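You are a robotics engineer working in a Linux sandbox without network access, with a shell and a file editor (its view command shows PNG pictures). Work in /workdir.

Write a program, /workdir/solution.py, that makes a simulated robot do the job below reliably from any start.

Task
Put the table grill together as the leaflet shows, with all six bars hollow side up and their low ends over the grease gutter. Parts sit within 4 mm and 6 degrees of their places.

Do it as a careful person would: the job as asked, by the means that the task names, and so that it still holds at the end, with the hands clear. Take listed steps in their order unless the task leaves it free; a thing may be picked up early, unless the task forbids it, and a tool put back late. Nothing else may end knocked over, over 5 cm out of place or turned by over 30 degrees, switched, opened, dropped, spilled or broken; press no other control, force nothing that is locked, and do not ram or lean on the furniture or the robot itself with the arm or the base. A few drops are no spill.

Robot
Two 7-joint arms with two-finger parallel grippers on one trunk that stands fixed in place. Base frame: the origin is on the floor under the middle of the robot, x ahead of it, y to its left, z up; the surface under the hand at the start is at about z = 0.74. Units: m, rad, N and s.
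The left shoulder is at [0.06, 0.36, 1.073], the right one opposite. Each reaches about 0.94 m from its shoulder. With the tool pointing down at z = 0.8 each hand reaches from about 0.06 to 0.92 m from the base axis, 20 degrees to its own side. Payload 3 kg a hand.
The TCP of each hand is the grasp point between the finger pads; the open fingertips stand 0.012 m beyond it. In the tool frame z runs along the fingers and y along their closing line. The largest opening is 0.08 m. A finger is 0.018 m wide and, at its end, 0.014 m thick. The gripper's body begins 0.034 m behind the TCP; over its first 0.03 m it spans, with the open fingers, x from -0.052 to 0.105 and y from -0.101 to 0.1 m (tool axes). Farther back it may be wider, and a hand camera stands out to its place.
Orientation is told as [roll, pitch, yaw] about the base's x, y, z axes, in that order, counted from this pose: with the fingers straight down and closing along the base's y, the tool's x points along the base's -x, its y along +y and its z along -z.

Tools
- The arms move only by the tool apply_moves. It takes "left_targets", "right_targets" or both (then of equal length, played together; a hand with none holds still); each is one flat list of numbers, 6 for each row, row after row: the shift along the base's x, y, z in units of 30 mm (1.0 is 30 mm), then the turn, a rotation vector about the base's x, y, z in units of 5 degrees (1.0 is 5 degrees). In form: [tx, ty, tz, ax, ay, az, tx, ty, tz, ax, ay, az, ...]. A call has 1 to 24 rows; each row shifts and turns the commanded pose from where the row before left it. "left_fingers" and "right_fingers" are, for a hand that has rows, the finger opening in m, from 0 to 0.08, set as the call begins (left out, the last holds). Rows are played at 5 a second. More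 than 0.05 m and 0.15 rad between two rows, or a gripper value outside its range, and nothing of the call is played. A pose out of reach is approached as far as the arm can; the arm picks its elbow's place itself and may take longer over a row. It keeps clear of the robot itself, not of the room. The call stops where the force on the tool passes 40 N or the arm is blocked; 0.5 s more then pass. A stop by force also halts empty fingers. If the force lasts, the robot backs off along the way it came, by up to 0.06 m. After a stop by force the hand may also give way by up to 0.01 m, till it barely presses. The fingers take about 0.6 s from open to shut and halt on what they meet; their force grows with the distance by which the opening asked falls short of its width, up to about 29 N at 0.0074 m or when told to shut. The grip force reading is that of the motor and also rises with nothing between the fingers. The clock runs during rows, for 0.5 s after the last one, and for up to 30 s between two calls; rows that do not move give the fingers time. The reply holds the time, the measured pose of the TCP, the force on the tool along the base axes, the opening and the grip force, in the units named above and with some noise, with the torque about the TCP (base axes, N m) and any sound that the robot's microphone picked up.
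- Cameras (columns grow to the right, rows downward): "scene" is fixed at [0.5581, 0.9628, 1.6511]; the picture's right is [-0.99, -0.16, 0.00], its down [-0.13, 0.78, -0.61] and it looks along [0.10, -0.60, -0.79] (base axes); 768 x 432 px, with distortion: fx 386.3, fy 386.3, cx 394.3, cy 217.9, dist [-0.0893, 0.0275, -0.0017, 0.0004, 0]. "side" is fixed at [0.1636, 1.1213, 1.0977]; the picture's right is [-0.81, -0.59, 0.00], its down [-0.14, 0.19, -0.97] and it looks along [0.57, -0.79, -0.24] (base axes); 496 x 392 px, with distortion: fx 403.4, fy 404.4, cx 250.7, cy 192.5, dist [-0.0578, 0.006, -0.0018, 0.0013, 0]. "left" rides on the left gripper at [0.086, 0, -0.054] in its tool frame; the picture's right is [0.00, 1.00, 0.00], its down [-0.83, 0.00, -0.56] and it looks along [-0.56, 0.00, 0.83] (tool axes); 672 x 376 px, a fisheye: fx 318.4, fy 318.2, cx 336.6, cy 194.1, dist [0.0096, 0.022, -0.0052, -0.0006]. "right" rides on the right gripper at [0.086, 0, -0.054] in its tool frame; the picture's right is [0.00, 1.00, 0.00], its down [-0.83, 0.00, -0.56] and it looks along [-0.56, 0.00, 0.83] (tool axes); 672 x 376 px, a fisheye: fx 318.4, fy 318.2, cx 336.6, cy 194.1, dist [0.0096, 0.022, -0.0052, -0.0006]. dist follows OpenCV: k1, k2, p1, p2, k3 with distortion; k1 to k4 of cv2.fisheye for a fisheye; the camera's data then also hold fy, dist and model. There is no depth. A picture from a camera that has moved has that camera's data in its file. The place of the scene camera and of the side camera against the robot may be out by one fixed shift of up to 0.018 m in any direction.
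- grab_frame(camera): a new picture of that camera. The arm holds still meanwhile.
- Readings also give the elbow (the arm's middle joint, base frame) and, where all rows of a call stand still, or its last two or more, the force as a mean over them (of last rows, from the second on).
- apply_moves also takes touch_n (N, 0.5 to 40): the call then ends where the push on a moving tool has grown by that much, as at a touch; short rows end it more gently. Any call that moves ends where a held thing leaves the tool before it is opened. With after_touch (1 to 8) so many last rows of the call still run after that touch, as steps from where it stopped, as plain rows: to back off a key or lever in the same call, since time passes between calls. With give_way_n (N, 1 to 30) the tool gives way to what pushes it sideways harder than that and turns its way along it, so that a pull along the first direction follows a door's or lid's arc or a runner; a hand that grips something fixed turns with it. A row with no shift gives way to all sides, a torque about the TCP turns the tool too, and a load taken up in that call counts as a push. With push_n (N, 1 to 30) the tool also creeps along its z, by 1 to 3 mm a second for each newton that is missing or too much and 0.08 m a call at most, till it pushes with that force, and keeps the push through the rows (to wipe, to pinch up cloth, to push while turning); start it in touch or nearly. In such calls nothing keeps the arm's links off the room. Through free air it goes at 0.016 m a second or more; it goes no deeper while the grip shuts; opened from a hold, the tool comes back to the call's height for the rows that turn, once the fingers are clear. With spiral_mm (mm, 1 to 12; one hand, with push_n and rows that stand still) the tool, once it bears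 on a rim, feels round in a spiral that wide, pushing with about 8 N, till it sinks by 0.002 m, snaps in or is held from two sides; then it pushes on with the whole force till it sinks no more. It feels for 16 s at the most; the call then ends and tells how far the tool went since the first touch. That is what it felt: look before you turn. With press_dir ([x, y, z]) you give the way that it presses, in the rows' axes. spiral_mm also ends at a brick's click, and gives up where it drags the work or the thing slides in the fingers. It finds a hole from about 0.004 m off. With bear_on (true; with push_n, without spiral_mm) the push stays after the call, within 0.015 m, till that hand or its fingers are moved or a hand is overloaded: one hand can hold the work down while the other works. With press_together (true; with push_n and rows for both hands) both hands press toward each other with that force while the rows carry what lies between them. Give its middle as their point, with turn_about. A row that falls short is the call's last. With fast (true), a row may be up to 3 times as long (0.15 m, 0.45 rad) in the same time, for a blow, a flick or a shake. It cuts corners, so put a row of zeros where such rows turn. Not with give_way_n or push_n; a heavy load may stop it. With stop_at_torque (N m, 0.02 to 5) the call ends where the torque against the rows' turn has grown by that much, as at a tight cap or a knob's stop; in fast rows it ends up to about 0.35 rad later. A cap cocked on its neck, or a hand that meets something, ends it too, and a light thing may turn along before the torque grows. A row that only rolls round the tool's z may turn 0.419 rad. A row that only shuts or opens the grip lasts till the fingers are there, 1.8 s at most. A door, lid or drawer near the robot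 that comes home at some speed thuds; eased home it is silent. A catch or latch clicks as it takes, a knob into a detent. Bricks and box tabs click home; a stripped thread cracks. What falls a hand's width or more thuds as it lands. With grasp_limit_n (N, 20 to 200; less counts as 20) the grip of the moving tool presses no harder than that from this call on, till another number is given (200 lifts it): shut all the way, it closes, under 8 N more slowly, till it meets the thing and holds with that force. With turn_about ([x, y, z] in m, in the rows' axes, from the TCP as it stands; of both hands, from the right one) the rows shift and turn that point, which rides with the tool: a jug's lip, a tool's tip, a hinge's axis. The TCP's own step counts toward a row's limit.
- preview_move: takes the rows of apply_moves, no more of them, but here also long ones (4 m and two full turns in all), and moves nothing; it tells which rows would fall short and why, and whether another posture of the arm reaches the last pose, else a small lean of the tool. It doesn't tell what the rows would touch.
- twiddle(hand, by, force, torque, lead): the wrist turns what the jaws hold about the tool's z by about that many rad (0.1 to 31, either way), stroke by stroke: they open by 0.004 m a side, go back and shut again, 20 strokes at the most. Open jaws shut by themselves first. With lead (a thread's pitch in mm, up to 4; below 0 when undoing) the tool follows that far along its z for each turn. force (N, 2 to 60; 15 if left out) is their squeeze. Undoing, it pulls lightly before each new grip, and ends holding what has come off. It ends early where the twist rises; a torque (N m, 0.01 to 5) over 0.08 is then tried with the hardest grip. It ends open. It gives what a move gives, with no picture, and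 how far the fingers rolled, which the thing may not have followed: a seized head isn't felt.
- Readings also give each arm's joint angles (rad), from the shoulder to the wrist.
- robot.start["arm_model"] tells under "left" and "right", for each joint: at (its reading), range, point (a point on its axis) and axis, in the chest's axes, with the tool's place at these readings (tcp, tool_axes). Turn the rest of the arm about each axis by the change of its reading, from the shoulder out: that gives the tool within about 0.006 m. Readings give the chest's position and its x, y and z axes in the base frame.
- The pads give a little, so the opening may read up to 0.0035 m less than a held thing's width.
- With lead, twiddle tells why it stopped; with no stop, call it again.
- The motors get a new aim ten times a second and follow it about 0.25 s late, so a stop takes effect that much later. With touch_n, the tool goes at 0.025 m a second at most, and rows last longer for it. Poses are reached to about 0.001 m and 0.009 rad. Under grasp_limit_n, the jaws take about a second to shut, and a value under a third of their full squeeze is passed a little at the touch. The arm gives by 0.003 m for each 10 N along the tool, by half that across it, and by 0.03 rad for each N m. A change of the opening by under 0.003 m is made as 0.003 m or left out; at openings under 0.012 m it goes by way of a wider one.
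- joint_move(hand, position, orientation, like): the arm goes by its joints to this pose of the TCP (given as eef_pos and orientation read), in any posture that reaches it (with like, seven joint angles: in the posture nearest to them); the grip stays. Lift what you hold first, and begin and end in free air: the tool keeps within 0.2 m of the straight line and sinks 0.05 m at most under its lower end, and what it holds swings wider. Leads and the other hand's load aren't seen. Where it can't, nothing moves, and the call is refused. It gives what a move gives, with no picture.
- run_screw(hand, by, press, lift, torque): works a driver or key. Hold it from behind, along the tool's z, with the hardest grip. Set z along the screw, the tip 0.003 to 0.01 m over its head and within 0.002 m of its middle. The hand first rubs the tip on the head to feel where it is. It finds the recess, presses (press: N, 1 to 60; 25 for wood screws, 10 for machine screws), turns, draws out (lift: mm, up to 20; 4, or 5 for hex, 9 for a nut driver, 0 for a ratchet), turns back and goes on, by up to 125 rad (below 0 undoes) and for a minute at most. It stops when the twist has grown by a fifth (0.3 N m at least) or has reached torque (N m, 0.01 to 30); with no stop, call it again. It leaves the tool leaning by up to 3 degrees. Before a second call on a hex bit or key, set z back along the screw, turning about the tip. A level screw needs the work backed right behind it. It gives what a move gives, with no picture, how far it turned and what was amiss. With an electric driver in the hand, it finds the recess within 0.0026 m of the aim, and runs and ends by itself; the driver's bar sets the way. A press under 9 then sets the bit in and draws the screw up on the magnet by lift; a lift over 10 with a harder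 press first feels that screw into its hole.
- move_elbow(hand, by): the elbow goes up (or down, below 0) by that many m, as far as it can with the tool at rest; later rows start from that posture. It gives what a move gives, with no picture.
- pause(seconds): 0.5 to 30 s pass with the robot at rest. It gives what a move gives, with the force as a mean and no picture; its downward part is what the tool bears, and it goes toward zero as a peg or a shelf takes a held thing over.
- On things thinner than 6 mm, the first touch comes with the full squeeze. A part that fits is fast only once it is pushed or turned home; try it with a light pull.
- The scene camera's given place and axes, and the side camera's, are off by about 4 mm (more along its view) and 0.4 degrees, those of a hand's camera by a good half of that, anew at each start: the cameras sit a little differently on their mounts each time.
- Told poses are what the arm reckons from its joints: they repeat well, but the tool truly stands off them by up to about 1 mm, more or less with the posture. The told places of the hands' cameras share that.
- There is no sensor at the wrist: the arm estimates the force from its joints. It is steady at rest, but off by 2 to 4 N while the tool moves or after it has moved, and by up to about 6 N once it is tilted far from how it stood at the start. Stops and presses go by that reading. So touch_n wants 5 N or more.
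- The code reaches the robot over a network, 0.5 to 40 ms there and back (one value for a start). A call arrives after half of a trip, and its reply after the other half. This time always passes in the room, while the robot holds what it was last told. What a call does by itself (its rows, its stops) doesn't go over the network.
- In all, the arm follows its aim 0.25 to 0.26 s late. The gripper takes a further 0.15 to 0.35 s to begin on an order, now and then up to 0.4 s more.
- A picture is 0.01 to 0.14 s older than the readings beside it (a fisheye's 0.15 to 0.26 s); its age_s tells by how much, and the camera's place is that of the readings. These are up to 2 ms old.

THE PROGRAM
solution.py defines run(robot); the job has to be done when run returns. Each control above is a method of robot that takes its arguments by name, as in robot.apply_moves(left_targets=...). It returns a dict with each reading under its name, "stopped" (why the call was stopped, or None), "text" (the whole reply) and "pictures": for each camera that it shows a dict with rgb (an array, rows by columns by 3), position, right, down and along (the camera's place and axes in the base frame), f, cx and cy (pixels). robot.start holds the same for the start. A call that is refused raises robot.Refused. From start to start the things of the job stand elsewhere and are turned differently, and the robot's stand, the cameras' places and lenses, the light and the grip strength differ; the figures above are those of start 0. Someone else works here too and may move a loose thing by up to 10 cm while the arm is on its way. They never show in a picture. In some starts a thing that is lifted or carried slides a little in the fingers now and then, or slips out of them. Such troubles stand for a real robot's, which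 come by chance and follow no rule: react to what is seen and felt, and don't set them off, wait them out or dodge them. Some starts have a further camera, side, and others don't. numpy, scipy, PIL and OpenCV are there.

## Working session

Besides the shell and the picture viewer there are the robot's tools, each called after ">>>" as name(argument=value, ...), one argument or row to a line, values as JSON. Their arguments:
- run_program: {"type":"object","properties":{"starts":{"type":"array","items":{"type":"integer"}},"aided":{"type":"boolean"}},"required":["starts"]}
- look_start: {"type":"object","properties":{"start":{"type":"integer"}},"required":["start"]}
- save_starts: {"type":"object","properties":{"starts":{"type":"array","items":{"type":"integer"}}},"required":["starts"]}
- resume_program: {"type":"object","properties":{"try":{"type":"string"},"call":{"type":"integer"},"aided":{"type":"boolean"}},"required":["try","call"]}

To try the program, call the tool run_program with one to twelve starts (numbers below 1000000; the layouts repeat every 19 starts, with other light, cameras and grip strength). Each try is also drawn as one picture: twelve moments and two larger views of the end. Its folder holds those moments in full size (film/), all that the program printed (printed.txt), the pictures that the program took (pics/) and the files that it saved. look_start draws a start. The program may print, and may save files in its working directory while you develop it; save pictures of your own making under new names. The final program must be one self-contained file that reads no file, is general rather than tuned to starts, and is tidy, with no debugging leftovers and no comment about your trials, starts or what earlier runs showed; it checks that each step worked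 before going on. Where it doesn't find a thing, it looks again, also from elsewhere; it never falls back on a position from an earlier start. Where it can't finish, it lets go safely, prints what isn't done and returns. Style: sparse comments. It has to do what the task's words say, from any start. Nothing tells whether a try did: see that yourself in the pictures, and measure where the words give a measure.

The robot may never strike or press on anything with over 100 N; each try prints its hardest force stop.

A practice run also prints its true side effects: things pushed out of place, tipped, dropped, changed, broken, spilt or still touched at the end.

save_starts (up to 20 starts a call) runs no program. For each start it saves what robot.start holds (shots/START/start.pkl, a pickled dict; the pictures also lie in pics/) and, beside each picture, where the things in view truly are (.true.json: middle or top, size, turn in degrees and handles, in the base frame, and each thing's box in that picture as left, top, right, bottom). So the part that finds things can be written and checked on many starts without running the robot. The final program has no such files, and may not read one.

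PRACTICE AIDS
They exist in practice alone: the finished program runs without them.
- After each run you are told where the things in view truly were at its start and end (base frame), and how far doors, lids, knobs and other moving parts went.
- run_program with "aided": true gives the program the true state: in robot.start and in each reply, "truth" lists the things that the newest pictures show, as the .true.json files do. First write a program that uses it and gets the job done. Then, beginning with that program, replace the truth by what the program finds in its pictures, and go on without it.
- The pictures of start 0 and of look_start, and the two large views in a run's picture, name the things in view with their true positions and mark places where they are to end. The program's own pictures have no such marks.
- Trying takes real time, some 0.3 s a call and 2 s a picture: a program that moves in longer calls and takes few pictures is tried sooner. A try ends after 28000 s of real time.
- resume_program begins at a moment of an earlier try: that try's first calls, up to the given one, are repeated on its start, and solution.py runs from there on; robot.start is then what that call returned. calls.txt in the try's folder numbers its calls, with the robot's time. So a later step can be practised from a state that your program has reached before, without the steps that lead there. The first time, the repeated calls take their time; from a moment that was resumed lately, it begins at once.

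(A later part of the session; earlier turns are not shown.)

```bash
cd /workdir && cat src/i_job.py
```

```text
class Job(Lookout):
    PATIENCE = 15
    DRAGS = 7
    MEETING = shift(0.68, 0, TABLE_Z + 0.26)

    def __init__(self, robot):
        super().__init__(robot)
        self.robot = robot
        self.arranged, self.drags, self.done = False, 0, False
        self.origin = self.goal = self.grip = None

    def grasp(self, arm, part, grip, tool, kind=None):
        kind = kind or part.kind
        if arm.feel_to(tool):
            arm.fingers(0.0)
            if abs(arm.opening - kind.width) < 1.5 * MM:
                return
            arm.fingers(kind.gap)
        part.failed_grips.append((arm, grip))
        raise Trouble(f"the fingers did not get hold of the {part.name}")

    def pick(self, arm, part, grip, goal):
        kind, base = part.kind, part.carrier or part
        self.use(arm)
        hover = shift(z=kind.top - carry(grip, [0, 0, 0.012])[2] + 0.014)
        views = [arm.overlook(part.pose[:3, 3], part.pose @ grip, kind.gap)]
        self.locate(base, views)
        arm.travel(hover @ part.pose @ grip)
        views.append(arm.look())
        self.locate(base, views)
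        if base is not part and not self.measure(part, views, spread(2, 0.7, 1, 1, 0.3, 0.3)):
            part.lost = True
            raise Trouble(f"the {part.name} is no longer where it was")
        arm.slide(shift(z=-5 * MM) @ hover @ part.pose @ grip)
        self.grasp(arm, part, grip, part.pose @ grip)
        out = Planner(self.scene, self.arms).way_out(part) @ arm.aim
        self.origin, self.goal, self.grip = Berth(part.seat, part.carrier), goal, grip
        part.carrier, part.seat = arm, inv(grip)
        arm.follow([shift(z=3 * MM) @ arm.aim, shift(z=3 * MM) @ out, shift(z=0.04) @ out], 0.005)

    def clearance(self, part, pose):
        """How far over a pose the held part must be let go, for the hand to stay off the other things."""
        around = self.scene.relief([thing for thing in self.scene.things if thing is not part])
        overlap = around.overlap(pose @ inv(part.seat), part.kind.hand)
        return np.clip(overlap + 2 * MM, 0.3 * MM, part.kind.drop + 2 * MM)

    def place(self, arm, part, berth):
        def tool(height):
            return shift(z=height) @ berth.pose @ inv(part.seat)

        def look():
            views.append(self.look_holding(arm, part))
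            if berth.carrier:
                self.locate(berth.carrier, views)
            elif len(views) == 1:
                self.watch(views[0])

        views, hover = [], part.kind.hover
        high = max(arm.CLEAR_Z + 0.02 - tool(0)[2, 3], hover + 0.02)
        arm.travel(tool(high))
        look()
        arm.slide(tool(high - 0.01))
        for offset in (0, 0, 1, -1, 0):
            if not arm.feel_to(tool(hover)):
                raise Trouble(f"the {part.name} met something")
            look()
            aside = shift(y=offset * MM)
            height = self.clearance(part, berth.pose)
            arm.slide(tool(hover - 5 * MM) @ aside)
            arm.feel_to(tool(height) @ aside)
            look()
            if close(shift(z=-height) @ part.pose, berth.pose, 3, 3):
                self.let_go(arm, part, berth)
                return
            arm.slide(shift(z=hover - height) @ arm.aim, step=0.005)
        part.askew = True
        raise Trouble(f"the {part.name} did not go home")

    def let_go(self, arm, part, berth):
        arm.fingers(part.kind.gap)
        part.seat, part.carrier, part.place = berth.seat, berth.carrier, berth.place
        arm.slide(shift(z=0.03) @ arm.aim, step=0.005)

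    def put_back(self, part):
        """Lowers a part to where it came from, which also levels it in the fingers."""
        arm, tool = part.carrier, self.origin.pose @ self.grip
        arm.travel(shift(z=0.02) @ arm.aim)
        arm.travel(shift(z=0.16) @ tool)
        arm.feel_to(tool)
        self.let_go(arm, part, self.origin)
        part.lost, part.askew = True, False

    def hand_over(self, rail, taker, grip, pose):
        """Holds a fallen rail at a pose in the air, where the other hand takes it by its faces."""
        giver, leaver = rail.carrier, taker
        giver.travel(pose @ inv(rail.seat))
        taker.travel(rail.pose @ grip @ shift(z=-0.08), 0.026)
        self.check_hold(giver, rail)
        try:
            self.grasp(taker, rail, grip, rail.pose @ grip, RAIL_KIND)
            giver.fingers(giver.opening + 0.02)
            rail.carrier, rail.seat, leaver = taker, inv(grip), giver
        finally:
            leaver.slide(leaver.aim @ shift(z=-0.08))

    def turn_up(self, rail):
        """Gets a fallen rail upright: the other hand takes it by its foot, then gives it back by its notched edge."""
        giver, scene = rail.carrier, self.scene
        taker, = (arm for arm in self.arms if arm is not giver)
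        free_end = -np.sign(inv(rail.seat)[0, 3])
        if giver.opening > FLAT_KIND.width / 2:
            pose = self.MEETING @ HALF_TURNS[int(giver.side < 0)] @ turn(x=-45 * DEG)
            grips = LYING @ shift(0.036 * free_end, 0, 0.01) @ HALF_TURNS
            self.hand_over(rail, taker, min(grips, key=lambda grip: taker.heading(pose @ grip)[1]), pose)
        else:
            grip, goal = Planner(scene, self.arms).rail_grip(taker)
            half = HALF_TURNS[int(grip[0, 3] * free_end < 0)]
            self.hand_over(rail, taker, LYING @ half @ grip, self.MEETING @ HALF_TURNS[int(taker.side < 0)])
            rail.become(RAIL_KIND)
            rail.seat, self.grip, self.goal = inv(grip), grip, goal
            self.origin = Berth(facing(scene.stands[1].pose @ RAIL_SEATS[0], rail.pose))

    def deliver(self, part):
        arm, scene = part.carrier, self.scene
        self.check_hold(arm, part)
        self.use(arm)
        if part.flat:
            return self.turn_up(part)
        berth = Planner(scene, self.arms).destination(arm, part, self.goal)
        if berth is None:
            part.failed_grips.append((arm, self.grip))
            return self.put_back(part)
        self.place(arm, part, berth)
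        if part.place is not None:
            self.inspect(arm, [part] + [other for other in scene.riders(scene.brazier)
                                        if other is not part and other.kind is part.kind and other.place is not None])

    def adjust(self, tray):
        """Takes a placed tray by its rim again and shifts it by what it is off."""
        brazier, kind = self.scene.brazier, tray.kind
        seat = facing(kind.places[tray.place], tray.seat)
        arm, grip, start = Planner(self.scene, self.arms).regrip(tray, brazier.pose @ seat)
        start = inv(brazier.pose) @ start
        self.use(arm)
        views = [arm.overlook(brazier.pose[:3, 3] + 0.06 * UP, brazier.pose @ start, kind.gap)]
        self.locate(brazier, views)
        arm.travel(shift(z=0.03) @ brazier.pose @ start)
        self.locate(brazier, views + [arm.look()])
        arm.slide(shift(z=0.02) @ brazier.pose @ start)
        self.grasp(arm, tray, grip, brazier.pose @ start)
        goal = brazier.pose @ seat @ grip
        arm.follow([shift(z=2 * MM) @ arm.aim, shift(z=2 * MM) @ goal, goal], 0.002)
        self.let_go(arm, tray, Berth(seat, brazier, tray.place))
        self.inspect(arm, [tray])

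    def nudge(self, part):
        """Slides a bar along its notches by the friction of the fingertips on its edges."""
        brazier = self.scene.brazier
        arm, touch = Planner(self.scene, self.arms).touch(part)
        self.use(arm)
        arm.travel(shift(z=0.02) @ part.pose @ touch, 0.012)
        self.locate(brazier, [arm.look()])
        arm.slide(shift(z=0.008) @ part.pose @ touch)
        arm.slide(shift(z=TABLE_Z - brazier.pose[2, 3] - 3 * MM) @ part.pose @ touch, step=0.002)
        way = (inv(part.seat) @ part.kind.places[part.place])[0, 3]
        arm.slide(shift(*part.pose[:3, 0] * (way + np.sign(way) * 1.5 * MM)) @ arm.aim, step=0.002)
        arm.slide(shift(z=0.02) @ arm.aim, step=0.005)
        part.seat = part.seat @ shift(way)
        self.inspect(arm, [part])

    def drag(self, arm, grip, goal):
        """Slides the brazier by a pinch on its wall, taking some of its weight off the feet."""
        brazier = self.scene.brazier
        self.use(arm)
        views = [arm.overlook(carry(brazier.pose, [0, 0, 0.06]), brazier.pose @ grip, 0.016, 0.3)]
        self.watch(views[0])
        arm.travel(shift(z=0.035) @ brazier.pose @ grip)
        self.locate(brazier, views + [arm.look()])
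        if not arm.feel_to(brazier.pose @ grip):
            raise Trouble("the fingers did not get round the brazier's wall")
        arm.fingers(0.0)
        if 2 * MM < arm.opening < 8 * MM:
            self.drags += 1
            end, eased = shift(*(goal - brazier.pose)[:2, 3]) @ arm.aim, shift(z=4 * MM)
            arm.follow([eased @ arm.aim, eased @ end, end], 0.008)
            brazier.put(shift(*(arm.pose - brazier.pose @ grip)[:2, 3]) @ brazier.pose)
        arm.fingers(0.016)
        arm.slide(shift(z=0.03) @ arm.aim, step=0.005)
        self.locate(brazier, [arm.overlook(carry(brazier.pose, [0, 0, 0.06]), arm.pose)])

    def draw_out(self, part, arm, dip, way):
        """Pulls a part within reach. In the gutter the fingertips bear on both rims, which keeps it from tipping."""
        self.use(arm)
        views = [arm.overlook(part.pose[:3, 3], part.pose @ dip, DIP_OPENING)]
        self.watch(views[0])
        arm.travel(shift(z=0.028) @ on_table(part.pose) @ dip)
        self.locate(part, views + [arm.look()])
        self.drags += 1
        part.lost = True
        if arm.feel_to(on_table(part.pose) @ dip, 4 * MM):
            arm.slide(way @ arm.aim, step=0.004)
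            part.put(way @ part.pose)
        arm.slide(shift(z=0.03) @ arm.aim, step=0.005)

    def arrange(self):
        """Takes one step towards a layout in which the arms reach every part and place. Tells whether there was one."""
        planner = Planner(self.scene, self.arms)
        stations = planner.stations()
        for part in planner.stranded(stations[0][1]):
            pull = self.drags < self.DRAGS and (planner.slide_out if part.flat else planner.draw_out)(part)
            if pull:
                self.draw_out(part, *pull)
                return True
        for _, goal, clear in stations:
            aside = clear and planner.set_aside(goal)
            if aside:
                arm, grip, spot = aside
                self.pick(arm, planner.gutter, grip, Berth(spot))
                return True
            if not clear and goal is self.scene.brazier.pose:
                break
            if not clear and self.drags < self.DRAGS:
                self.drag(*planner.drag(goal)[1:], goal)
                return True
        return False

    def advance(self):
        move = self.arranged and Planner(self.scene, self.arms).next_step()
        if move:
            self.pick(*move)
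        elif self.arrange():
            self.arranged = False
        elif self.arranged:
            raise Stuck(f"no arm can take a {self.scene.next_kind().name} to its place")
        else:
            self.arranged = True

    def step(self):
        scene = self.scene
        lost = [thing for thing in scene.things if thing.lost]
        held, astray = scene.held(), scene.astray()
        if self.overview is None:
            self.survey()
        elif lost:
            self.arranged = False
            self.find(lost[0])
        elif held:
            self.deliver(held[0])
        elif astray:
            astray[0].corrections += 1
            (self.nudge if astray[0].kind is BAR_KIND else self.adjust)(astray[0])
        elif not scene.todo():
            arm = min(self.arms, key=lambda arm: np.linalg.norm((arm.pose - scene.brazier.pose)[:3, 3]))
            self.use(arm)
            self.inspect(arm, [part for part in scene.parts if part.kind in (GUTTER_KIND, BAR_KIND)])
            self.done = not scene.todo() and not scene.astray()
        else:
            self.advance()

    def work(self):
        troubles = 0
        for _ in range(120):
            try:
                self.step()
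            except Trouble as trouble:
                print(f"Trying again: {trouble}.")
                troubles += 1
            if self.done:
                return
            if troubles > self.PATIENCE:
                break
        raise Stuck("too many steps went wrong")

    def finish(self):
        """Sets down what is still held and takes the hands away."""
        for _ in range(3):
            with contextlib.suppress(Trouble, self.robot.Refused):
                for part in self.scene.held():
                    self.check_hold(part.carrier, part)
                    self.put_back(part)
                return self.use(None)


def run(robot):
    job = Job(robot)
    try:
        job.work()
    except (Stuck, robot.Refused) as reason:
        print(f"Stopping: {reason}.")
    job.finish()
    left = [part.name for part in job.scene.parts if not part.sits(4, 6)]
    if left:
        print("Not in place:", ", ".join(f"{left.count(name)} x {name}" for name in dict.fromkeys(left)))
    else:
        print("The grill is put together.")
```

```bash
cd /workdir && cat src/a_base.py src/c_parts.py src/e_arm.py
```

```text
import contextlib
import functools
import itertools

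import cv2
import numpy as np
from scipy.ndimage import gaussian_filter1d, grey_dilation
from scipy.optimize import linear_sum_assignment
from scipy.spatial.transform import Rotation

MM = 0.001
DEG = np.pi / 180
TABLE_Z = 0.74
UP = np.array([0.0, 0.0, 1.0])
DOWNWARD = np.diag([-1.0, 1.0, -1.0, 1.0])


def shift(x=0.0, y=0.0, z=0.0):
    T = np.eye(4)
    T[:3, 3] = x, y, z
    return T


def turn(x=0.0, y=0.0, z=0.0):
    T = np.eye(4)
    T[:3, :3] = Rotation.from_rotvec([x, y, z]).as_matrix()
    return T


def from_vector(v):
    return shift(*v[:3]) @ turn(*v[3:])


def to_vector(T):
    return np.r_[T[:3, 3], Rotation.from_matrix(T[:3, :3]).as_rotvec()]


def inv(T):
    return np.linalg.inv(T)


def carry(T, points):
    if T.ndim > 2:
        return points @ T[..., :3, :3].swapaxes(-1, -2) + T[..., None, :3, 3]
    return np.asarray(points) @ T[:3, :3].T + T[:3, 3]


def wrap(angle):
    return (angle + np.pi) % (2 * np.pi) - np.pi


def unit(v):
    return v / np.maximum(np.linalg.norm(v, axis=-1, keepdims=True), 1e-12)


def brazier_shape(length=118.0, width=83.0, wall=4.0, foot=21.0, floor=24.0, front=62.0, rear=80.0, top=98.0,
                  slot_y=60.0, slot=4.0, front_seat=74.0, rear_seat=82.0, hook_x=75.0, hook_w=7.0,
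                  hook_z=58.0, hook_y=119.0, lip=67.0):
    """x along the rails, y from the hooks to the rear wall, z up from the table."""
    s = Sketch()
    inner = length - wall
    s.solid((-length, -width, foot), (length, width, floor))
    s.block((-inner, -width, foot), (inner, wall - width, front))
    s.block((-inner, width - wall, foot), (inner, width, rear))
    steps = [(-width, top), (-slot_y - slot, front_seat), (-slot_y + slot, top),
             (slot_y - slot, rear_seat), (slot_y + slot, top), (width, top)]
    spans = [(a, b, z) for (a, z), (b, _) in zip(steps, steps[1:])]
    outline = [(-width, foot), (width, foot)] + [p for a, b, z in spans[::-1] for p in ((b, z), (a, z))]
    s.ring(inner, width - wall, floor, 1, 1)
    for side in (-1, 1):
        lo, hi = sorted((side * inner, side * length))
        s.prism(outline, 0, lo, hi)
        for a, b, z in spans:
            s.solid((lo, a, foot), (hi, b, z))
        x = side * hook_x
        s.block((x - hook_w, 3 - hook_y, hook_z - 4), (x + hook_w, -width, hook_z))
        s.block((x - hook_w, -hook_y, hook_z - 4), (x + hook_w, 3 - hook_y, lip))
        s.solid((side * 138, -45, 52), (side * 154, 45, 68))
        for y in (-62, 62):
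            s.solid((side * 90, y - 8, 0), (side * 106, y + 8, foot))
    return s.shape(dark=True)


def tray_shape(length, width, height, corner, wall=2.2, floor=5.5):
    """The floor is given as high as the rounding at the walls' foot makes it look."""
    s = Sketch()
    s.solid((-length, -width, 0), (length, width, floor))
    for side in (-1, 1):
        s.solid((-length, side * width, 0), (length, side * (width - wall), height))
        s.solid((side * length, -width, 0), (side * (length - wall), width, height))
    s.ring(length, width, 0, -1, -1, 0, corner)
    s.ring(length, width, height, 1, -1, 0, corner)
    s.ring(length - wall, width - wall, height, 1, 1, -1, corner - wall)
    s.ring(length - 4.1, width - 4.1, floor, 1, 1, 1, corner - 4.1)
    return s.shape(1.6)


def rail_shape(length=128.0, half=3.0, top=42.0, depth=9.0, ear=12.0, body=113.0, foot=109.0):
    s = Sketch()
    notches = [p for x in np.arange(90, -91, -36) for p in ((x + depth, top), (x, top - depth), (x - depth, top))]
    end = [(foot, 0), (body, 7), (body, ear), (length, ear), (length, top)]
    s.prism(end + notches + [(-x, z) for x, z in end[::-1]], 1, -half, half)
    s.solid((-foot, -half, 0), (foot, half, ear))
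    s.solid((-length, -half, ear), (length, half, top - depth))
    for x in np.arange(-108, 109, 36):
        s.solid((x - 9, -half, top - depth), (x + 9, half, top))
    return s.shape(3.0)


def bar_shape(length=95.0, edge=12.0, rim=3.3):
    """x along the bar, z up from the keel of the V."""
    s = Sketch()
    section = [(0, 0), (edge, edge), (edge, edge + rim), (0, rim), (-edge, edge + rim), (-edge, edge)]
    s.prism(section, 0, -length, length)
    leg, sheet = edge * 2 ** 0.5, rim / 2 ** 0.5
    s.solid((-length, 0, 0), (length, leg, sheet), turn(x=45 * DEG))
    s.solid((-length, 0, 0), (length, sheet, leg), turn(x=45 * DEG))
    for side in (-1, 1):
        s.solid((-length, side * (edge - 0.3), edge), (length, side * edge, edge + rim))
    return s.shape(2.5, dark=True)


def rail_stand_shape():
    s = Sketch()
    s.block((-95, -50, 0), (95, 50, 10))
    for x, y, side in itertools.product((-75, 75), (-25, 25), (-1, 1)):
        s.block((x - 12, y + side * 3.5, 10), (x + 12, y + side * 15.5, 24))
    return s.shape()


def bar_stand_shape():
    s = Sketch()
    s.solid((-70, -120, 0), (70, 120, 8))
    for x in (-60, 60):
        s.solid((x - 6, -120, 8), (x + 6, 120, 20))
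        for y in range(-120, 121, 40):
            s.solid((x - 6, max(y - 12, -120), 20), (x + 6, min(y + 12, 120), 28))
    return Shape(s.boxes)


def hand_shape(opening):
    s = Sketch()
    gap = opening / 2 / MM
    for side in (-1, 1):
        s.solid((-9, side * gap, -6), (9, side * (gap + 14), 11))
        s.solid((-9, side * (gap + 8), -14), (9, side * (gap + 19), -6))
        s.solid((-10, side * (gap + 12), -24), (10, side * (gap + 24), -14))
        s.solid((-11, side * (gap + 4), -34), (11, side * (gap + 27), -24))
    s.solid((-28, -101, -130), (28, 101, -34))
    return Shape(s.boxes)


def fingertip_edges(opening):
    """Points, directions and the way out of the dark pad, in the tool frame, of the fingertips' edges in view."""
    lines = [((9, 2, 8.85), (9, 7.7, 8.85), (0, 0, 1)), ((9, 9.2, -4.7), (9, 9.2, 7.3), (0, 1, 0)),
             ((9, 14.1, -4.7), (9, 14.1, 7.3), (0, 0, 0)), ((9, 3, -6.2), (9, 7.7, -6.2), (0, 0, 0)),
             ((-8.4, 2, -6.2), (-8.4, 7.2, -6.2), (-1, 0, 0)), ((-6.4, 8.2, -6.2), (7, 8.2, -6.2), (0, 1, 0))]
    one = np.array(lines) * MM
    one[:, :2, 1] += opening / 2
    start, end, outward = np.vstack([one, one * (1, -1, 1)]).swapaxes(0, 1)
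    points = np.linspace(start, end, 8, axis=1).reshape(-1, 3)
    return points, np.repeat(unit(end - start), 8, axis=0), np.repeat(unit(outward), 8, axis=0)


BRAZIER = brazier_shape()
PAN = tray_shape(101.7, 54.7, 26.9, 6.0)
GUTTER = tray_shape(109.7, 13.7, 18.8, 4.1)
RAIL = rail_shape()
LYING = shift(0, -0.021, 0.003) @ turn(x=-90 * DEG)
FLAT_RAIL = joined([(RAIL, LYING)])
BAR = bar_shape()
RAIL_STAND = rail_stand_shape()
BAR_STAND = bar_stand_shape()
RAIL_SEATS = [shift(0, y, 0.010) for y in (-0.025, 0.025)]
BAR_SEATS = [shift(0, y, 0.021) for y in np.linspace(-0.1, 0.1, 6)]

# The places in the brazier's frame, as the leaflet shows them.
PAN_PLACE = shift(0, 0, 0.024)
RAIL_PLACES = [shift(0, 0.060, 0.070), shift(0, -0.060, 0.062)]
GUTTER_PLACE = shift(0, -0.0995, 0.058)
BAR_PLACES = [shift(x, -0.012, 0.0984) @ turn(x=np.arctan2(8, 120)) @ turn(z=90 * DEG)
              for x in np.linspace(-0.09, 0.09, 6)]


class Trouble(Exception):
    """A step did not work out, and can be tried again."""


class Stuck(Exception):
    """There is no way to go on."""


CAMERA = np.array([0.086, 0, -0.054])
SIGHT = np.array([-np.sin(27 * DEG), 0, np.cos(27 * DEG)])


class Arm:
    SPAN = 0.708
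    TWIST = 150 * DEG
    CLEAR_Z = TABLE_Z + 0.18

    def __init__(self, robot, name):
        self.robot, self.name = robot, name
        self.side = 1 if name == "left" else -1
        self.shoulder = np.array(robot.start["chest position"]) + robot.start["arm_model"][name]["point"][1]
        self.home = shift(0.42, self.side * 0.56, 1.06) @ DOWNWARD
        self.read(robot.start)
        self.aim, self.easy_posture = self.pose, list(self.joints)
        picture = robot.start["pictures"][name]
        axes = Rotation.from_matrix(np.array([picture["right"], picture["down"], picture["along"]]).T)
        self.mount = inv(self.pose) @ from_vector(np.r_[picture["position"], axes.as_rotvec()])

    def read(self, reply):
        self.pose = shift(*reply[self.name + "_eef_pos"])
        self.pose[:3, :3] = Rotation.from_euler("xyz", reply[self.name + "_orientation"]).as_matrix() @ DOWNWARD[:3, :3]
        self.opening = reply[self.name + "_gripper_width"]
        self.joints = reply[self.name + "_joint angles"]

    def look(self):
        return View(self.robot.grab_frame(camera=self.name)["pictures"][self.name], self.pose, self.opening, self.mount)

    def slack(self, poses):
        """How much nearer than the arm's full stretch these tool poses are."""
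        axis = poses[..., :3, 2]
        back = self.shoulder - poses[..., :3, 3] + 0.2069 * axis
        along = (back * axis).sum(-1)
        aside = np.linalg.norm(back - along[..., None] * axis, axis=-1)
        return self.SPAN - np.hypot(along, aside - 0.088)

    def heading(self, poses):
        """The tool's yaw, unwound to the wrist's range, and its distance from that range's middle."""
        out = poses[..., :2, 3] - self.shoulder[:2]
        middle = np.arctan2(out[..., 1], out[..., 0]) - self.side * 45 * DEG
        twist = wrap(np.arctan2(-poses[..., 1, 0] - poses[..., 0, 1], poses[..., 1, 1] - poses[..., 0, 0]) - middle)
        return middle + twist, np.abs(twist)

    def reaches(self, pose, stretch=0.0):
        return self.slack(pose) > -stretch and self.heading(pose)[1] < self.TWIST + 20 * stretch

    def drawn_in(self, pose):
        """The pose, moved towards the shoulder as far as it takes to reach it."""
        inward = unit(self.shoulder[:2] - pose[:2, 3])
        while self.slack(pose) < -0.004:
            pose = shift(*0.004 * inward) @ pose
        return pose

    def between(self, a, b, step):
        ends = []
        for pose in (a, b):
            yaw = self.heading(pose)[0]
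            ends.append(np.r_[pose[:3, 3], yaw, to_vector(turn(z=-yaw) @ pose @ DOWNWARD)[3:]])
        change = ends[1] - ends[0]
        count = int(max(np.linalg.norm(change[:3]) / step, np.linalg.norm(change[3:]) / min(3 * step, 0.12))) + 1
        return [shift(*v[:3]) @ turn(z=v[3]) @ turn(*v[4:]) @ DOWNWARD for v in np.linspace(*ends, count + 1)[1:]]

    def play(self, poses, opening=None, touch=None):
        """Runs through the poses and comes to rest. Tells whether nothing stopped the arm."""
        rows, last = [], self.aim
        for pose in poses:
            move, spin = pose[:3, 3] - last[:3, 3], to_vector(pose @ inv(last))[3:]
            count = int(max(np.linalg.norm(move) / 0.048, np.linalg.norm(spin) / 0.14)) + 1
            rows += [np.r_[move / 0.03, spin / (5 * DEG)] / count] * count
            last = pose
        rows += [np.zeros(6)] * 2
        options = {} if touch is None else {"touch_n": touch}
        if opening is not None:
            options[self.name + "_fingers"] = float(opening)
        for i in range(0, len(rows), 24):
            reply = self.robot.apply_moves(**{self.name + "_targets": np.ravel(rows[i:i + 24]).tolist()}, **options)
            self.read(reply)
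            if reply["stopped"]:
                self.aim = self.pose
                return False
        miss = to_vector(inv(last) @ self.pose)
        self.aim = last @ from_vector(miss * (0.3 if np.abs(miss[:3]).max() < 3 * MM else 1.0))
        return True

    def slide(self, pose, opening=None, touch=None, step=0.01):
        return self.play(self.between(self.aim, pose, step), opening, touch)

    def follow(self, corners, step):
        return self.play(sum((self.between(a, b, step) for a, b in zip([self.aim] + corners, corners)), []))

    def fingers(self, opening):
        self.play([self.aim] * 2, opening)

    def travel(self, pose, opening=None):
        """Goes to a pose by way of the free air over the table's things."""
        corners = [self.aim] + [shift(z=max(self.CLEAR_Z - T[2, 3], 0)) @ T for T in (self.aim, pose)]
        path = self.between(*corners[:2], 0.02) + self.between(*corners[1:], 0.04)
        if not self.play([self.drawn_in(T) for T in path], opening):
            raise Trouble(f"the {self.name} arm was stopped on its way")
        if pose[2, 3] < self.CLEAR_Z and not self.feel_to(pose):
            raise Trouble(f"the {self.name} hand met something")

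    def unwind(self):
        """Goes back to an easy posture if the upper arm has turned far round."""
        if max(abs(self.joints[0]), abs(self.joints[2])) > 1.8:
            self.travel(self.home)
            self.read(self.robot.joint_move(hand=self.name, position=self.home[:3, 3].tolist(),
                                            orientation=[0.0, 0.0, 0.0], like=self.easy_posture))
            self.aim = self.pose

    def feel_to(self, pose, within=2 * MM):
        """A guarded straight move. One stop may be noise in the force reading, so it tries twice."""
        return any(self.slide(pose, touch=7.0) or np.linalg.norm((self.pose - pose)[:3, 3]) < within for _ in range(2))

    def overlook(self, point, tool, opening=None, distance=0.28):
        """Takes a picture of a point from above, with about the yaw of a given tool pose."""
        for tilt in (15, 5, -5, -15):
            pose = turn(z=self.heading(tool)[0]) @ turn(y=tilt * DEG) @ DOWNWARD
            pose = shift(*point - carry(pose, CAMERA + distance * SIGHT)) @ pose
            pose[2, 3] = max(pose[2, 3], self.CLEAR_Z)
            if self.slack(pose) > -0.02:
                break
        self.travel(pose, opening)
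        return self.look()
```

```bash
cd /workdir && cat src/g_plan.py
```

```text
def outline(x, y, z, centre=(0, 0)):
    return box_cloud(np.array([x, y, 0]) * MM, 0.012) + np.array([*centre, z]) * MM


FOOTPRINT = np.vstack([outline(124, 89, 5), outline(160, 51, 46), outline(115, 20, 48, (0, -105))])
FEET = outline(106, 70, 0)
PINCHES = [shift(x * MM, y * MM, z * MM) @ turn(z=yaw * DEG) @ turn(x=lean * DEG) @ DOWNWARD for lean in (0, -14, 14)
           for x, y, z, yaw in [(0, -81, 57, 0), (-35, -81, 57, 0), (35, -81, 57, 0), (0, 81, 72, 0),
                                (-116, 0, 90, 90), (116, 0, 90, 90)]]
DIP = turn(x=50 * DEG) @ turn(z=-90 * DEG) @ TIPS @ shift(0.009)
DIP_OPENING = 0.04
# Where fingertips go into a tray, to pull it along -y.
DIPS = {GUTTER_KIND: [shift(x, 0, 0.007) for x in np.linspace(-0.03, 0.03, 5)],
        PAN_KIND: [shift(0, -0.03, 0.012), turn(z=90 * DEG) @ shift(0, -0.077, 0.012)]}
PRESS_OPENING = 0.012
PRESSES = np.array([shift(x, 0, FLAT_KIND.top) @ turn(z=yaw * DEG) @ turn(y=tilt * DEG) @ TIPS
                    @ shift(np.sign(tilt) * 0.009) for x in np.arange(-0.108, 0.11, 0.036)
                    for yaw in range(0, 360, 30) for tilt in (0, -15, 15, 30, 45)])


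@functools.lru_cache(None)
def built_up(kind, without=None):
    """The brazier's relief with the parts up to this kind in their places."""
    return Relief([(BRAZIER, np.eye(4))] + [(k.shape, place) for k in KINDS[:KINDS.index(kind) + 1]
                                            for i, place in enumerate(k.places) if (k, i) != (kind, without)])


@functools.lru_cache(None)
def placings(kind, place):
    """Tool poses for a place, in the brazier's frame, and the cost of having to let go above it."""
    tools = kind.places[place] @ HALF_TURNS[:, None] @ kind.grips
    rise = built_up(kind, place).overlap(tools, kind.hand)
    return tools, np.where(rise < kind.drop, np.clip(rise + 2 * MM, 0, None) * 100, np.inf)


def strain(arm, tools):
    """A cost that grows near the arm's limits and is infinite beyond them."""
    slack, twist = arm.slack(tools), arm.heading(tools)[1]
    cost = np.clip(1 - slack / 0.02, 0, 1) ** 2 + 0.2 * (twist / arm.TWIST) ** 2
    return np.where((slack > 0) & (twist < arm.TWIST), cost, np.inf)


class Planner:
    """Chooses arms and grips, and where the brazier has to stand for them."""

    BLOCKED = 100.0
    DRAG = 3.0
    CLEARING = 4.0
    OVERHUNG = 6.0

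    def __init__(self, scene, arms):
        self.scene, self.arms = scene, arms
        self.gutter = next((part for part in scene.todo(GUTTER_KIND) if part.carrier is None), None)
        self.reliefs = {}

    def around(self, part):
        if part not in self.reliefs:
            later = KINDS[KINDS.index(part.kind):] + [None]
            self.reliefs[part] = self.scene.relief([t for t in self.scene.loose() if t is not part and t.kind in later])
        return self.reliefs[part]

    def pick_costs(self, kind, pose, around, brazier):
        """Costs by arm, half turn and grip."""
        tools = pose @ HALF_TURNS[:, None] @ kind.grips
        costs = np.array([strain(arm, tools) for arm in self.arms])
        near = np.isfinite(costs).any(0)
        overlap = np.zeros(near.shape)
        overlap[near] = np.maximum(around.overlap(tools[near], kind.slim_hand),
                                   built_up(kind, 0).overlap(inv(brazier) @ tools[near], kind.slim_hand))
        overhung = built_up(kind, 0).overlap(inv(brazier) @ pose, kind.rim) > 0
        return np.where(overlap < -1 * MM, costs + self.OVERHUNG * overhung, np.inf)

    def way_out(self, part):
        """The shortest level shift that takes a part out from under whatever overhangs it."""
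        around = self.scene.relief([thing for thing in self.scene.things if thing is not part])
        shifts = np.array([shift(far * np.cos(way), far * np.sin(way))
                           for far in np.arange(0, 0.08, 0.01) for way in np.arange(16) * np.pi / 8])
        return shifts[np.argmax(around.overlap(shifts @ part.pose, part.kind.rim) < 0.01)]

    def shunned(self, part, grips):
        """Costs by arm, half turn and grip for being like a grip that has failed on the part."""
        costs = np.zeros((2, 2, len(grips)))
        for arm, failed in part.failed_grips:
            apart = (HALF_TURNS[:, None] @ grips - failed)[..., :3, :] * (1, 1, 1, 25)
            costs[self.arms.index(arm)] += 2 * np.exp(-(apart ** 2).sum((2, 3)))
        return costs

    def place_costs(self, kind, place, brazier):
        tools, costs = placings(kind, place)
        return np.array([strain(arm, brazier @ tools) + costs + kind.costs for arm in self.arms])

    def pairing(self, kind, brazier):
        """Pairs the parts of a kind with its free places: a list of (cost, part, place)."""
        parts, places = self.scene.todo(kind), self.scene.free_places(kind)
        picks = [self.pick_costs(kind, part.pose, self.around(part), brazier).min(1) for part in parts]
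        puts = [self.place_costs(kind, place, brazier).min(1) for place in places]
        table = np.reshape([min((a + b).min(), self.BLOCKED) for a in picks for b in puts], (len(parts), len(places)))
        return [(table[i, j], parts[i], places[j]) for i, j in zip(*linear_sum_assignment(table))]

    def drag(self, goal):
        """The best (cost, arm, grip) for sliding the brazier to the goal."""
        brazier = self.scene.brazier.pose
        way = unit(inv(brazier)[:2, :2] @ (goal - brazier)[:2, 3])
        options = [(np.inf, None, None)]
        for arm, grip in itertools.product(self.arms, self.pinches):
            lever = abs(grip[0, 3] * way[1] - grip[1, 3] * way[0])
            cost = strain(arm, np.array([brazier, goal]) @ grip).max() + (lever / 0.07) ** 2 + 50 * (1 + grip[2, 2])
            options.append((cost, arm, grip))
        return min(options, key=lambda option: option[0])

    def pinches(self):
        scene = self.scene
        riders = scene.riders(scene.brazier)
        grips = PINCHES + [part.seat @ shift(x, 0, 0.032) @ DOWNWARD for part in riders
                           if part.kind is RAIL_KIND and part.place is not None for x in np.arange(-0.09, 0.1, 0.018)]
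        grips = np.array([grip @ half for grip in grips for half in HALF_TURNS])
        relief = scene.relief(scene.loose() + [scene.brazier] + riders)
        return grips[relief.overlap(scene.brazier.pose @ grips, hand_cloud(0.016, slim=True)) < 0]

    def runs_into(self, relief, goal):
        """Whether the brazier would meet something on its way. It may move off from what is close to it."""
        start = self.scene.brazier.pose
        near = relief.overlap(np.linspace(start, goal, int(np.linalg.norm(goal - start) / 0.01) + 2), FOOTPRINT) > 0
        return near[3 * near[0]:].any()

    def clearing(self):
        """The cost of setting the gutter aside."""
        picks = self.pick_costs(GUTTER_KIND, self.gutter.pose, self.around(self.gutter), self.scene.brazier.pose)
        return self.CLEARING if np.isfinite(picks).any() else np.inf

    def judge(self, goal, in_the_way):
        """The cost of the rest of the job with the brazier at the goal, and whether the gutter must be set aside."""
        total, clear = 0.0, False
        for rank, kind in enumerate(kind for kind in KINDS if kind.places):
            costs = [cost for cost, _, _ in self.pairing(kind, goal)]
            if kind is GUTTER_KIND and self.gutter:
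                if goal is not self.scene.brazier.pose:
                    overshot = shift(*0.012 * unit((self.gutter.pose - goal)[:2, 3])) @ goal
                    costs = [max(costs[0], self.pairing(kind, overshot)[0][0])]
                aside = min(self.place_costs(kind, 0, goal).min(), self.BLOCKED) + self.clearing
                clear = in_the_way or aside < costs[0]
                costs = [aside] if clear else costs
            total += sum(cost * (1 if cost < self.BLOCKED else 7 ** (3 - rank)) for cost in costs)
        return total, clear

    def stations(self):
        """Places for the brazier, the best first: (cost, pose, whether the gutter must be set aside)."""
        scene, here = self.scene, self.scene.brazier.pose
        fixed = scene.relief([thing for thing in scene.loose() if thing is not self.gutter])
        gutter = self.gutter and scene.relief([self.gutter])
        cost, clear = self.judge(here, False)
        found = [(cost, here, clear)]
        for dx, dy in itertools.product(np.arange(-0.28, 0.09, 0.02), np.arange(-0.16, 0.17, 0.02)):
            goal, length = shift(dx, dy) @ here, np.hypot(dx, dy)
            if length < 0.03 or not 0.03 < scene.inside_edge(carry(goal, FEET)) < 0.23 or self.runs_into(fixed, goal):
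                continue
            effort = self.DRAG + 5 * length + self.drag(goal)[0]
            if effort < cost:
                rest, clear = self.judge(goal, gutter and self.runs_into(gutter, goal))
                found.append((effort + rest, goal, clear))
        return sorted([station for station in found if station[0] < np.inf], key=lambda station: station[0])

    def transfer(self, part, pick_costs, place_costs):
        """The best (cost, arm, grip in the part's frame, half turn at the place)."""
        total = pick_costs[:, :, None] + place_costs[:, None]
        arm, before, after, grip = np.unravel_index(total.argmin(), total.shape)
        return total.min(), self.arms[arm], HALF_TURNS[before] @ part.kind.grips[grip], HALF_TURNS[before ^ after]

    def next_step(self):
        """The next arm, part, grip and berth, or None if no part can be done from here."""
        scene, brazier = self.scene, self.scene.brazier.pose
        kind = scene.next_kind()
        if kind is FLAT_KIND:
            return self.lift_flat(scene.todo(kind)[0])
        pairs = [pair for pair in self.pairing(kind, brazier) if pair[0] < self.BLOCKED]
        if not pairs:
            return None
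        _, part, place = min(pairs, key=lambda pair: (scene.neighbours(pair[1]), pair[0]))
        picks = self.pick_costs(kind, part.pose, self.around(part), brazier) + self.shunned(part, kind.grips)
        _, arm, grip, half = self.transfer(part, picks, self.place_costs(kind, place, brazier))
        return arm, part, grip, Berth(kind.places[place] @ half, scene.brazier, place)

    def rail_arm(self):
        return min(self.arms, key=lambda arm: np.linalg.norm(arm.shoulder - self.scene.stands[1].pose[:3, 3]))

    def lift_costs(self, rail, pose):
        """Costs by half turn and grip of lifting a fallen rail from a pose."""
        costs = self.pick_costs(FLAT_KIND, pose, self.around(rail), self.scene.brazier.pose)
        return (costs + FLAT_KIND.costs + self.shunned(rail, FLAT_KIND.grips))[self.arms.index(self.rail_arm())]

    def lift_flat(self, rail):
        costs = self.lift_costs(rail, rail.pose)
        half, grip = np.unravel_index(costs.argmin(), costs.shape)
        return costs.min() < np.inf and (self.rail_arm(), rail, HALF_TURNS[half] @ FLAT_KIND.grips[grip], None)

    def rail_grip(self, arm):
        """The grip with which an arm best sets a rail in the brazier, and the berth for it."""
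        brazier, places = self.scene.brazier, self.scene.free_places(RAIL_KIND)
        costs = np.array([self.place_costs(RAIL_KIND, place, brazier.pose)[self.arms.index(arm)] for place in places])
        i, half, grip = np.unravel_index(costs.argmin(), costs.shape)
        return RAIL_KIND.grips[grip], Berth(RAIL_PLACES[places[i]] @ HALF_TURNS[half], brazier, places[i])

    def destination(self, arm, part, goal):
        """The goal for a held part if the arm reaches it, else another free place, if there is one."""
        scene, kind = self.scene, part.kind
        others = [Berth(kind.places[place] @ half, scene.brazier, place)
                  for place in scene.free_places(kind) for half in HALF_TURNS if kind is scene.next_kind()]
        around = scene.relief([thing for thing in scene.things if thing is not part])
        for berth in [] if part.askew else [goal] + others:
            tool = berth.pose @ inv(part.seat)
            if arm.reaches(tool, 5 * MM) and around.overlap(tool, kind.slim_hand) < kind.drop + 3 * MM:
                return berth
        return None

    def touch(self, bar):
        """An arm, and a tool pose in the bar's frame with the fingertips on its edges."""
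        options = []
        for x, tilt, half in itertools.product(np.linspace(-0.04, 0.04, 5), range(-30, 31, 10), HALF_TURNS):
            touch = half @ shift(x, 0, BAR_KIND.top) @ turn(y=tilt * DEG) @ TIPS @ shift(np.sign(tilt) * 0.009)
            awkward = (x / 0.04) ** 2 + (tilt / 15) ** 2
            options += [(strain(arm, bar.pose @ touch) + awkward, arm, touch) for arm in self.arms]
        return min(options, key=lambda option: option[0])[1:]

    def regrip(self, tray, goal):
        """An arm, a shallow grip on a tray that is near its goal, and the tool's pose to come down at."""
        scene, kind = self.scene, tray.kind
        grips = shift(z=kind.top - 0.008 - carry(kind.grips, np.array([[0, 0, 0.012]]))[..., 2].min()) @ kind.grips
        both = HALF_TURNS[:, None] @ grips
        starts, ends = tray.pose @ both, goal @ both
        aside = ((ends - starts)[..., :3, 3] * starts[..., :3, 1]).sum(-1, keepdims=True)
        starts[..., :3, 3] += np.clip(aside, -3 * MM, 3 * MM) * starts[..., :3, 1]
        around = scene.relief([thing for thing in scene.things if thing is not tray])
        overlap = np.maximum(around.overlap(starts, kind.hand), around.overlap(ends, kind.hand))
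        costs = np.array([strain(arm, starts) for arm in self.arms]) + self.shunned(tray, grips)
        costs += kind.costs + 500 * np.clip(overlap + 4 * MM, 0, None)
        arm, half, grip = np.unravel_index(costs.argmin(), costs.shape)
        return self.arms[arm], both[half, grip], starts[half, grip]

    def stranded(self, goal):
        """The loose parts that cannot be taken from where they lie, with the brazier at the goal."""
        parts = [pan for cost, pan, _ in self.pairing(PAN_KIND, goal) if cost >= self.BLOCKED and not pan.carrier]
        if self.scene.next_kind() is FLAT_KIND:
            parts += [rail for rail in self.scene.todo(FLAT_KIND) if not self.lift_flat(rail)]
        return parts + [self.gutter] if self.gutter and self.clearing == np.inf else parts

    def draw_out(self, tray):
        """An arm, a leaning pose with its fingertips in the tray, and the shift that brings it within reach."""
        scene, kind = self.scene, tray.kind
        around, hand = scene.relief([thing for thing in scene.things if thing is not tray]), hand_cloud(DIP_OPENING)
        options = [(np.inf, None)]
        for half, spot, far in itertools.product(HALF_TURNS, DIPS[kind], (0.03, 0.045, 0.06, 0.075, 0.1)):
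            way, dip = shift(*-far * (tray.pose @ half @ spot)[:3, 1]), half @ spot @ DIP
            track = np.linspace(tray.pose, way @ tray.pose, 4)
            end, tools = track[-1], track @ dip
            if (scene.inside_edge(carry(end, kind.rim)) < 0.017 or around.overlap(end, kind.room) > 0
                    or around.overlap(tools, hand).max() > -2 * MM):
                continue
            after = self.pick_costs(kind, end, self.around(tray), scene.brazier.pose) + kind.costs
            cost = after.min() + 6 * np.isinf(after).mean() + 30 * abs(inv(spot)[0, 3]) + 10 * far
            options += [(cost + strain(arm, tools).max(), (arm, dip, way)) for arm in self.arms]
        return min(options, key=lambda option: option[0])[1]

    def slide_out(self, rail):
        """An arm, a pose with its fingertips on a fallen rail, and the shift to where the rail can be lifted."""
        scene, start, arm = self.scene, rail.pose, self.rail_arm()
        around, hand = scene.relief([thing for thing in scene.things if thing is not rail]), hand_cloud(PRESS_OPENING)
        presses = PRESSES[(around.overlap(start @ PRESSES, hand) < -2 * MM) & (strain(arm, start @ PRESSES) < np.inf)]
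        hemmed = (around.depths(start, FLAT_KIND.rim) > 0).sum()
        options = [(np.inf, None)]
        for along, across in itertools.product(np.arange(-0.24, 0.25, 0.02), np.arange(-0.075, 0.08, 0.015)):
            far, way = np.hypot(along, across), shift(*on_table(start)[:2, :2] @ (along, across))
            track = np.linspace(start, way @ start, int(far / 0.025) + 2)
            if (not len(presses) or scene.inside_edge(track[-1, None, :3, 3]) < 0.05
                    or (around.depths(track, FLAT_KIND.rim) > 0).sum(1).max() > hemmed):
                continue
            short = shift(*way[:2, 3] * (1 - 0.01 / max(far, 0.01)))
            after = max(self.lift_costs(rail, move @ resting(start)).min() for move in (way, short))
            if after < np.inf:
                tools = track[:, None] @ presses
                costs = strain(arm, tools).max(0) + 5 * (1 + presses[:, 2, 2]) + 20 * np.abs(presses[:, 0, 3])
                costs[around.overlap(tools, hand).max(0) > -2 * MM] = np.inf
                options.append((after + 20 * far + costs.min(), (arm, presses[costs.argmin()], way)))
        return min(options, key=lambda option: option[0])[1]

    def set_aside(self, goal):
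        """Arm, grip and a free spot for the gutter, from which it can be hung once the brazier is at the goal."""
        scene, gutter, here = self.scene, self.gutter, self.scene.brazier.pose
        others = [(thing.shape, thing.pose) for thing in scene.loose() if thing is not gutter]
        around = Relief(others, TABLE_Z)
        taken = Relief(others + [(BRAZIER, pose) for pose in (here, (here + goal) / 2, goal)], TABLE_Z)
        picks = self.pick_costs(GUTTER_KIND, gutter.pose, around, here)
        hangs = self.place_costs(GUTTER_KIND, 0, goal)
        span = [thing.pose[1, 3] for thing in scene.things]
        options = [(np.inf, None)]
        for x, y, yaw in itertools.product(np.arange(0.036, 0.26, 0.02), np.arange(min(span), max(span), 0.03),
                                           (0, 45, 90, 135)):
            spot = shift(x + scene.front[0] + scene.front[1] * y, y, TABLE_Z) @ turn(z=yaw * DEG)
            margin = scene.inside_edge(carry(spot, GUTTER.points))
            if margin < 0.02 or taken.overlap(spot, GUTTER_KIND.room) > 0:
                continue
            puts = self.pick_costs(GUTTER_KIND, spot, around, here) + GUTTER_KIND.costs
            cost, arm, grip, half = self.transfer(gutter, picks, puts)
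            overshot = shift(*0.02 * unit((spot - goal)[:2, 3])) @ goal
            cost += self.transfer(gutter, self.pick_costs(GUTTER_KIND, spot, around, overshot), hangs)[0]
            cost += 2 * np.linalg.norm((spot - gutter.pose)[:2, 3]) + 0.02 / margin
            options.append((cost, (arm, grip, spot @ half)))
        return min(options, key=lambda option: option[0])[1]
```

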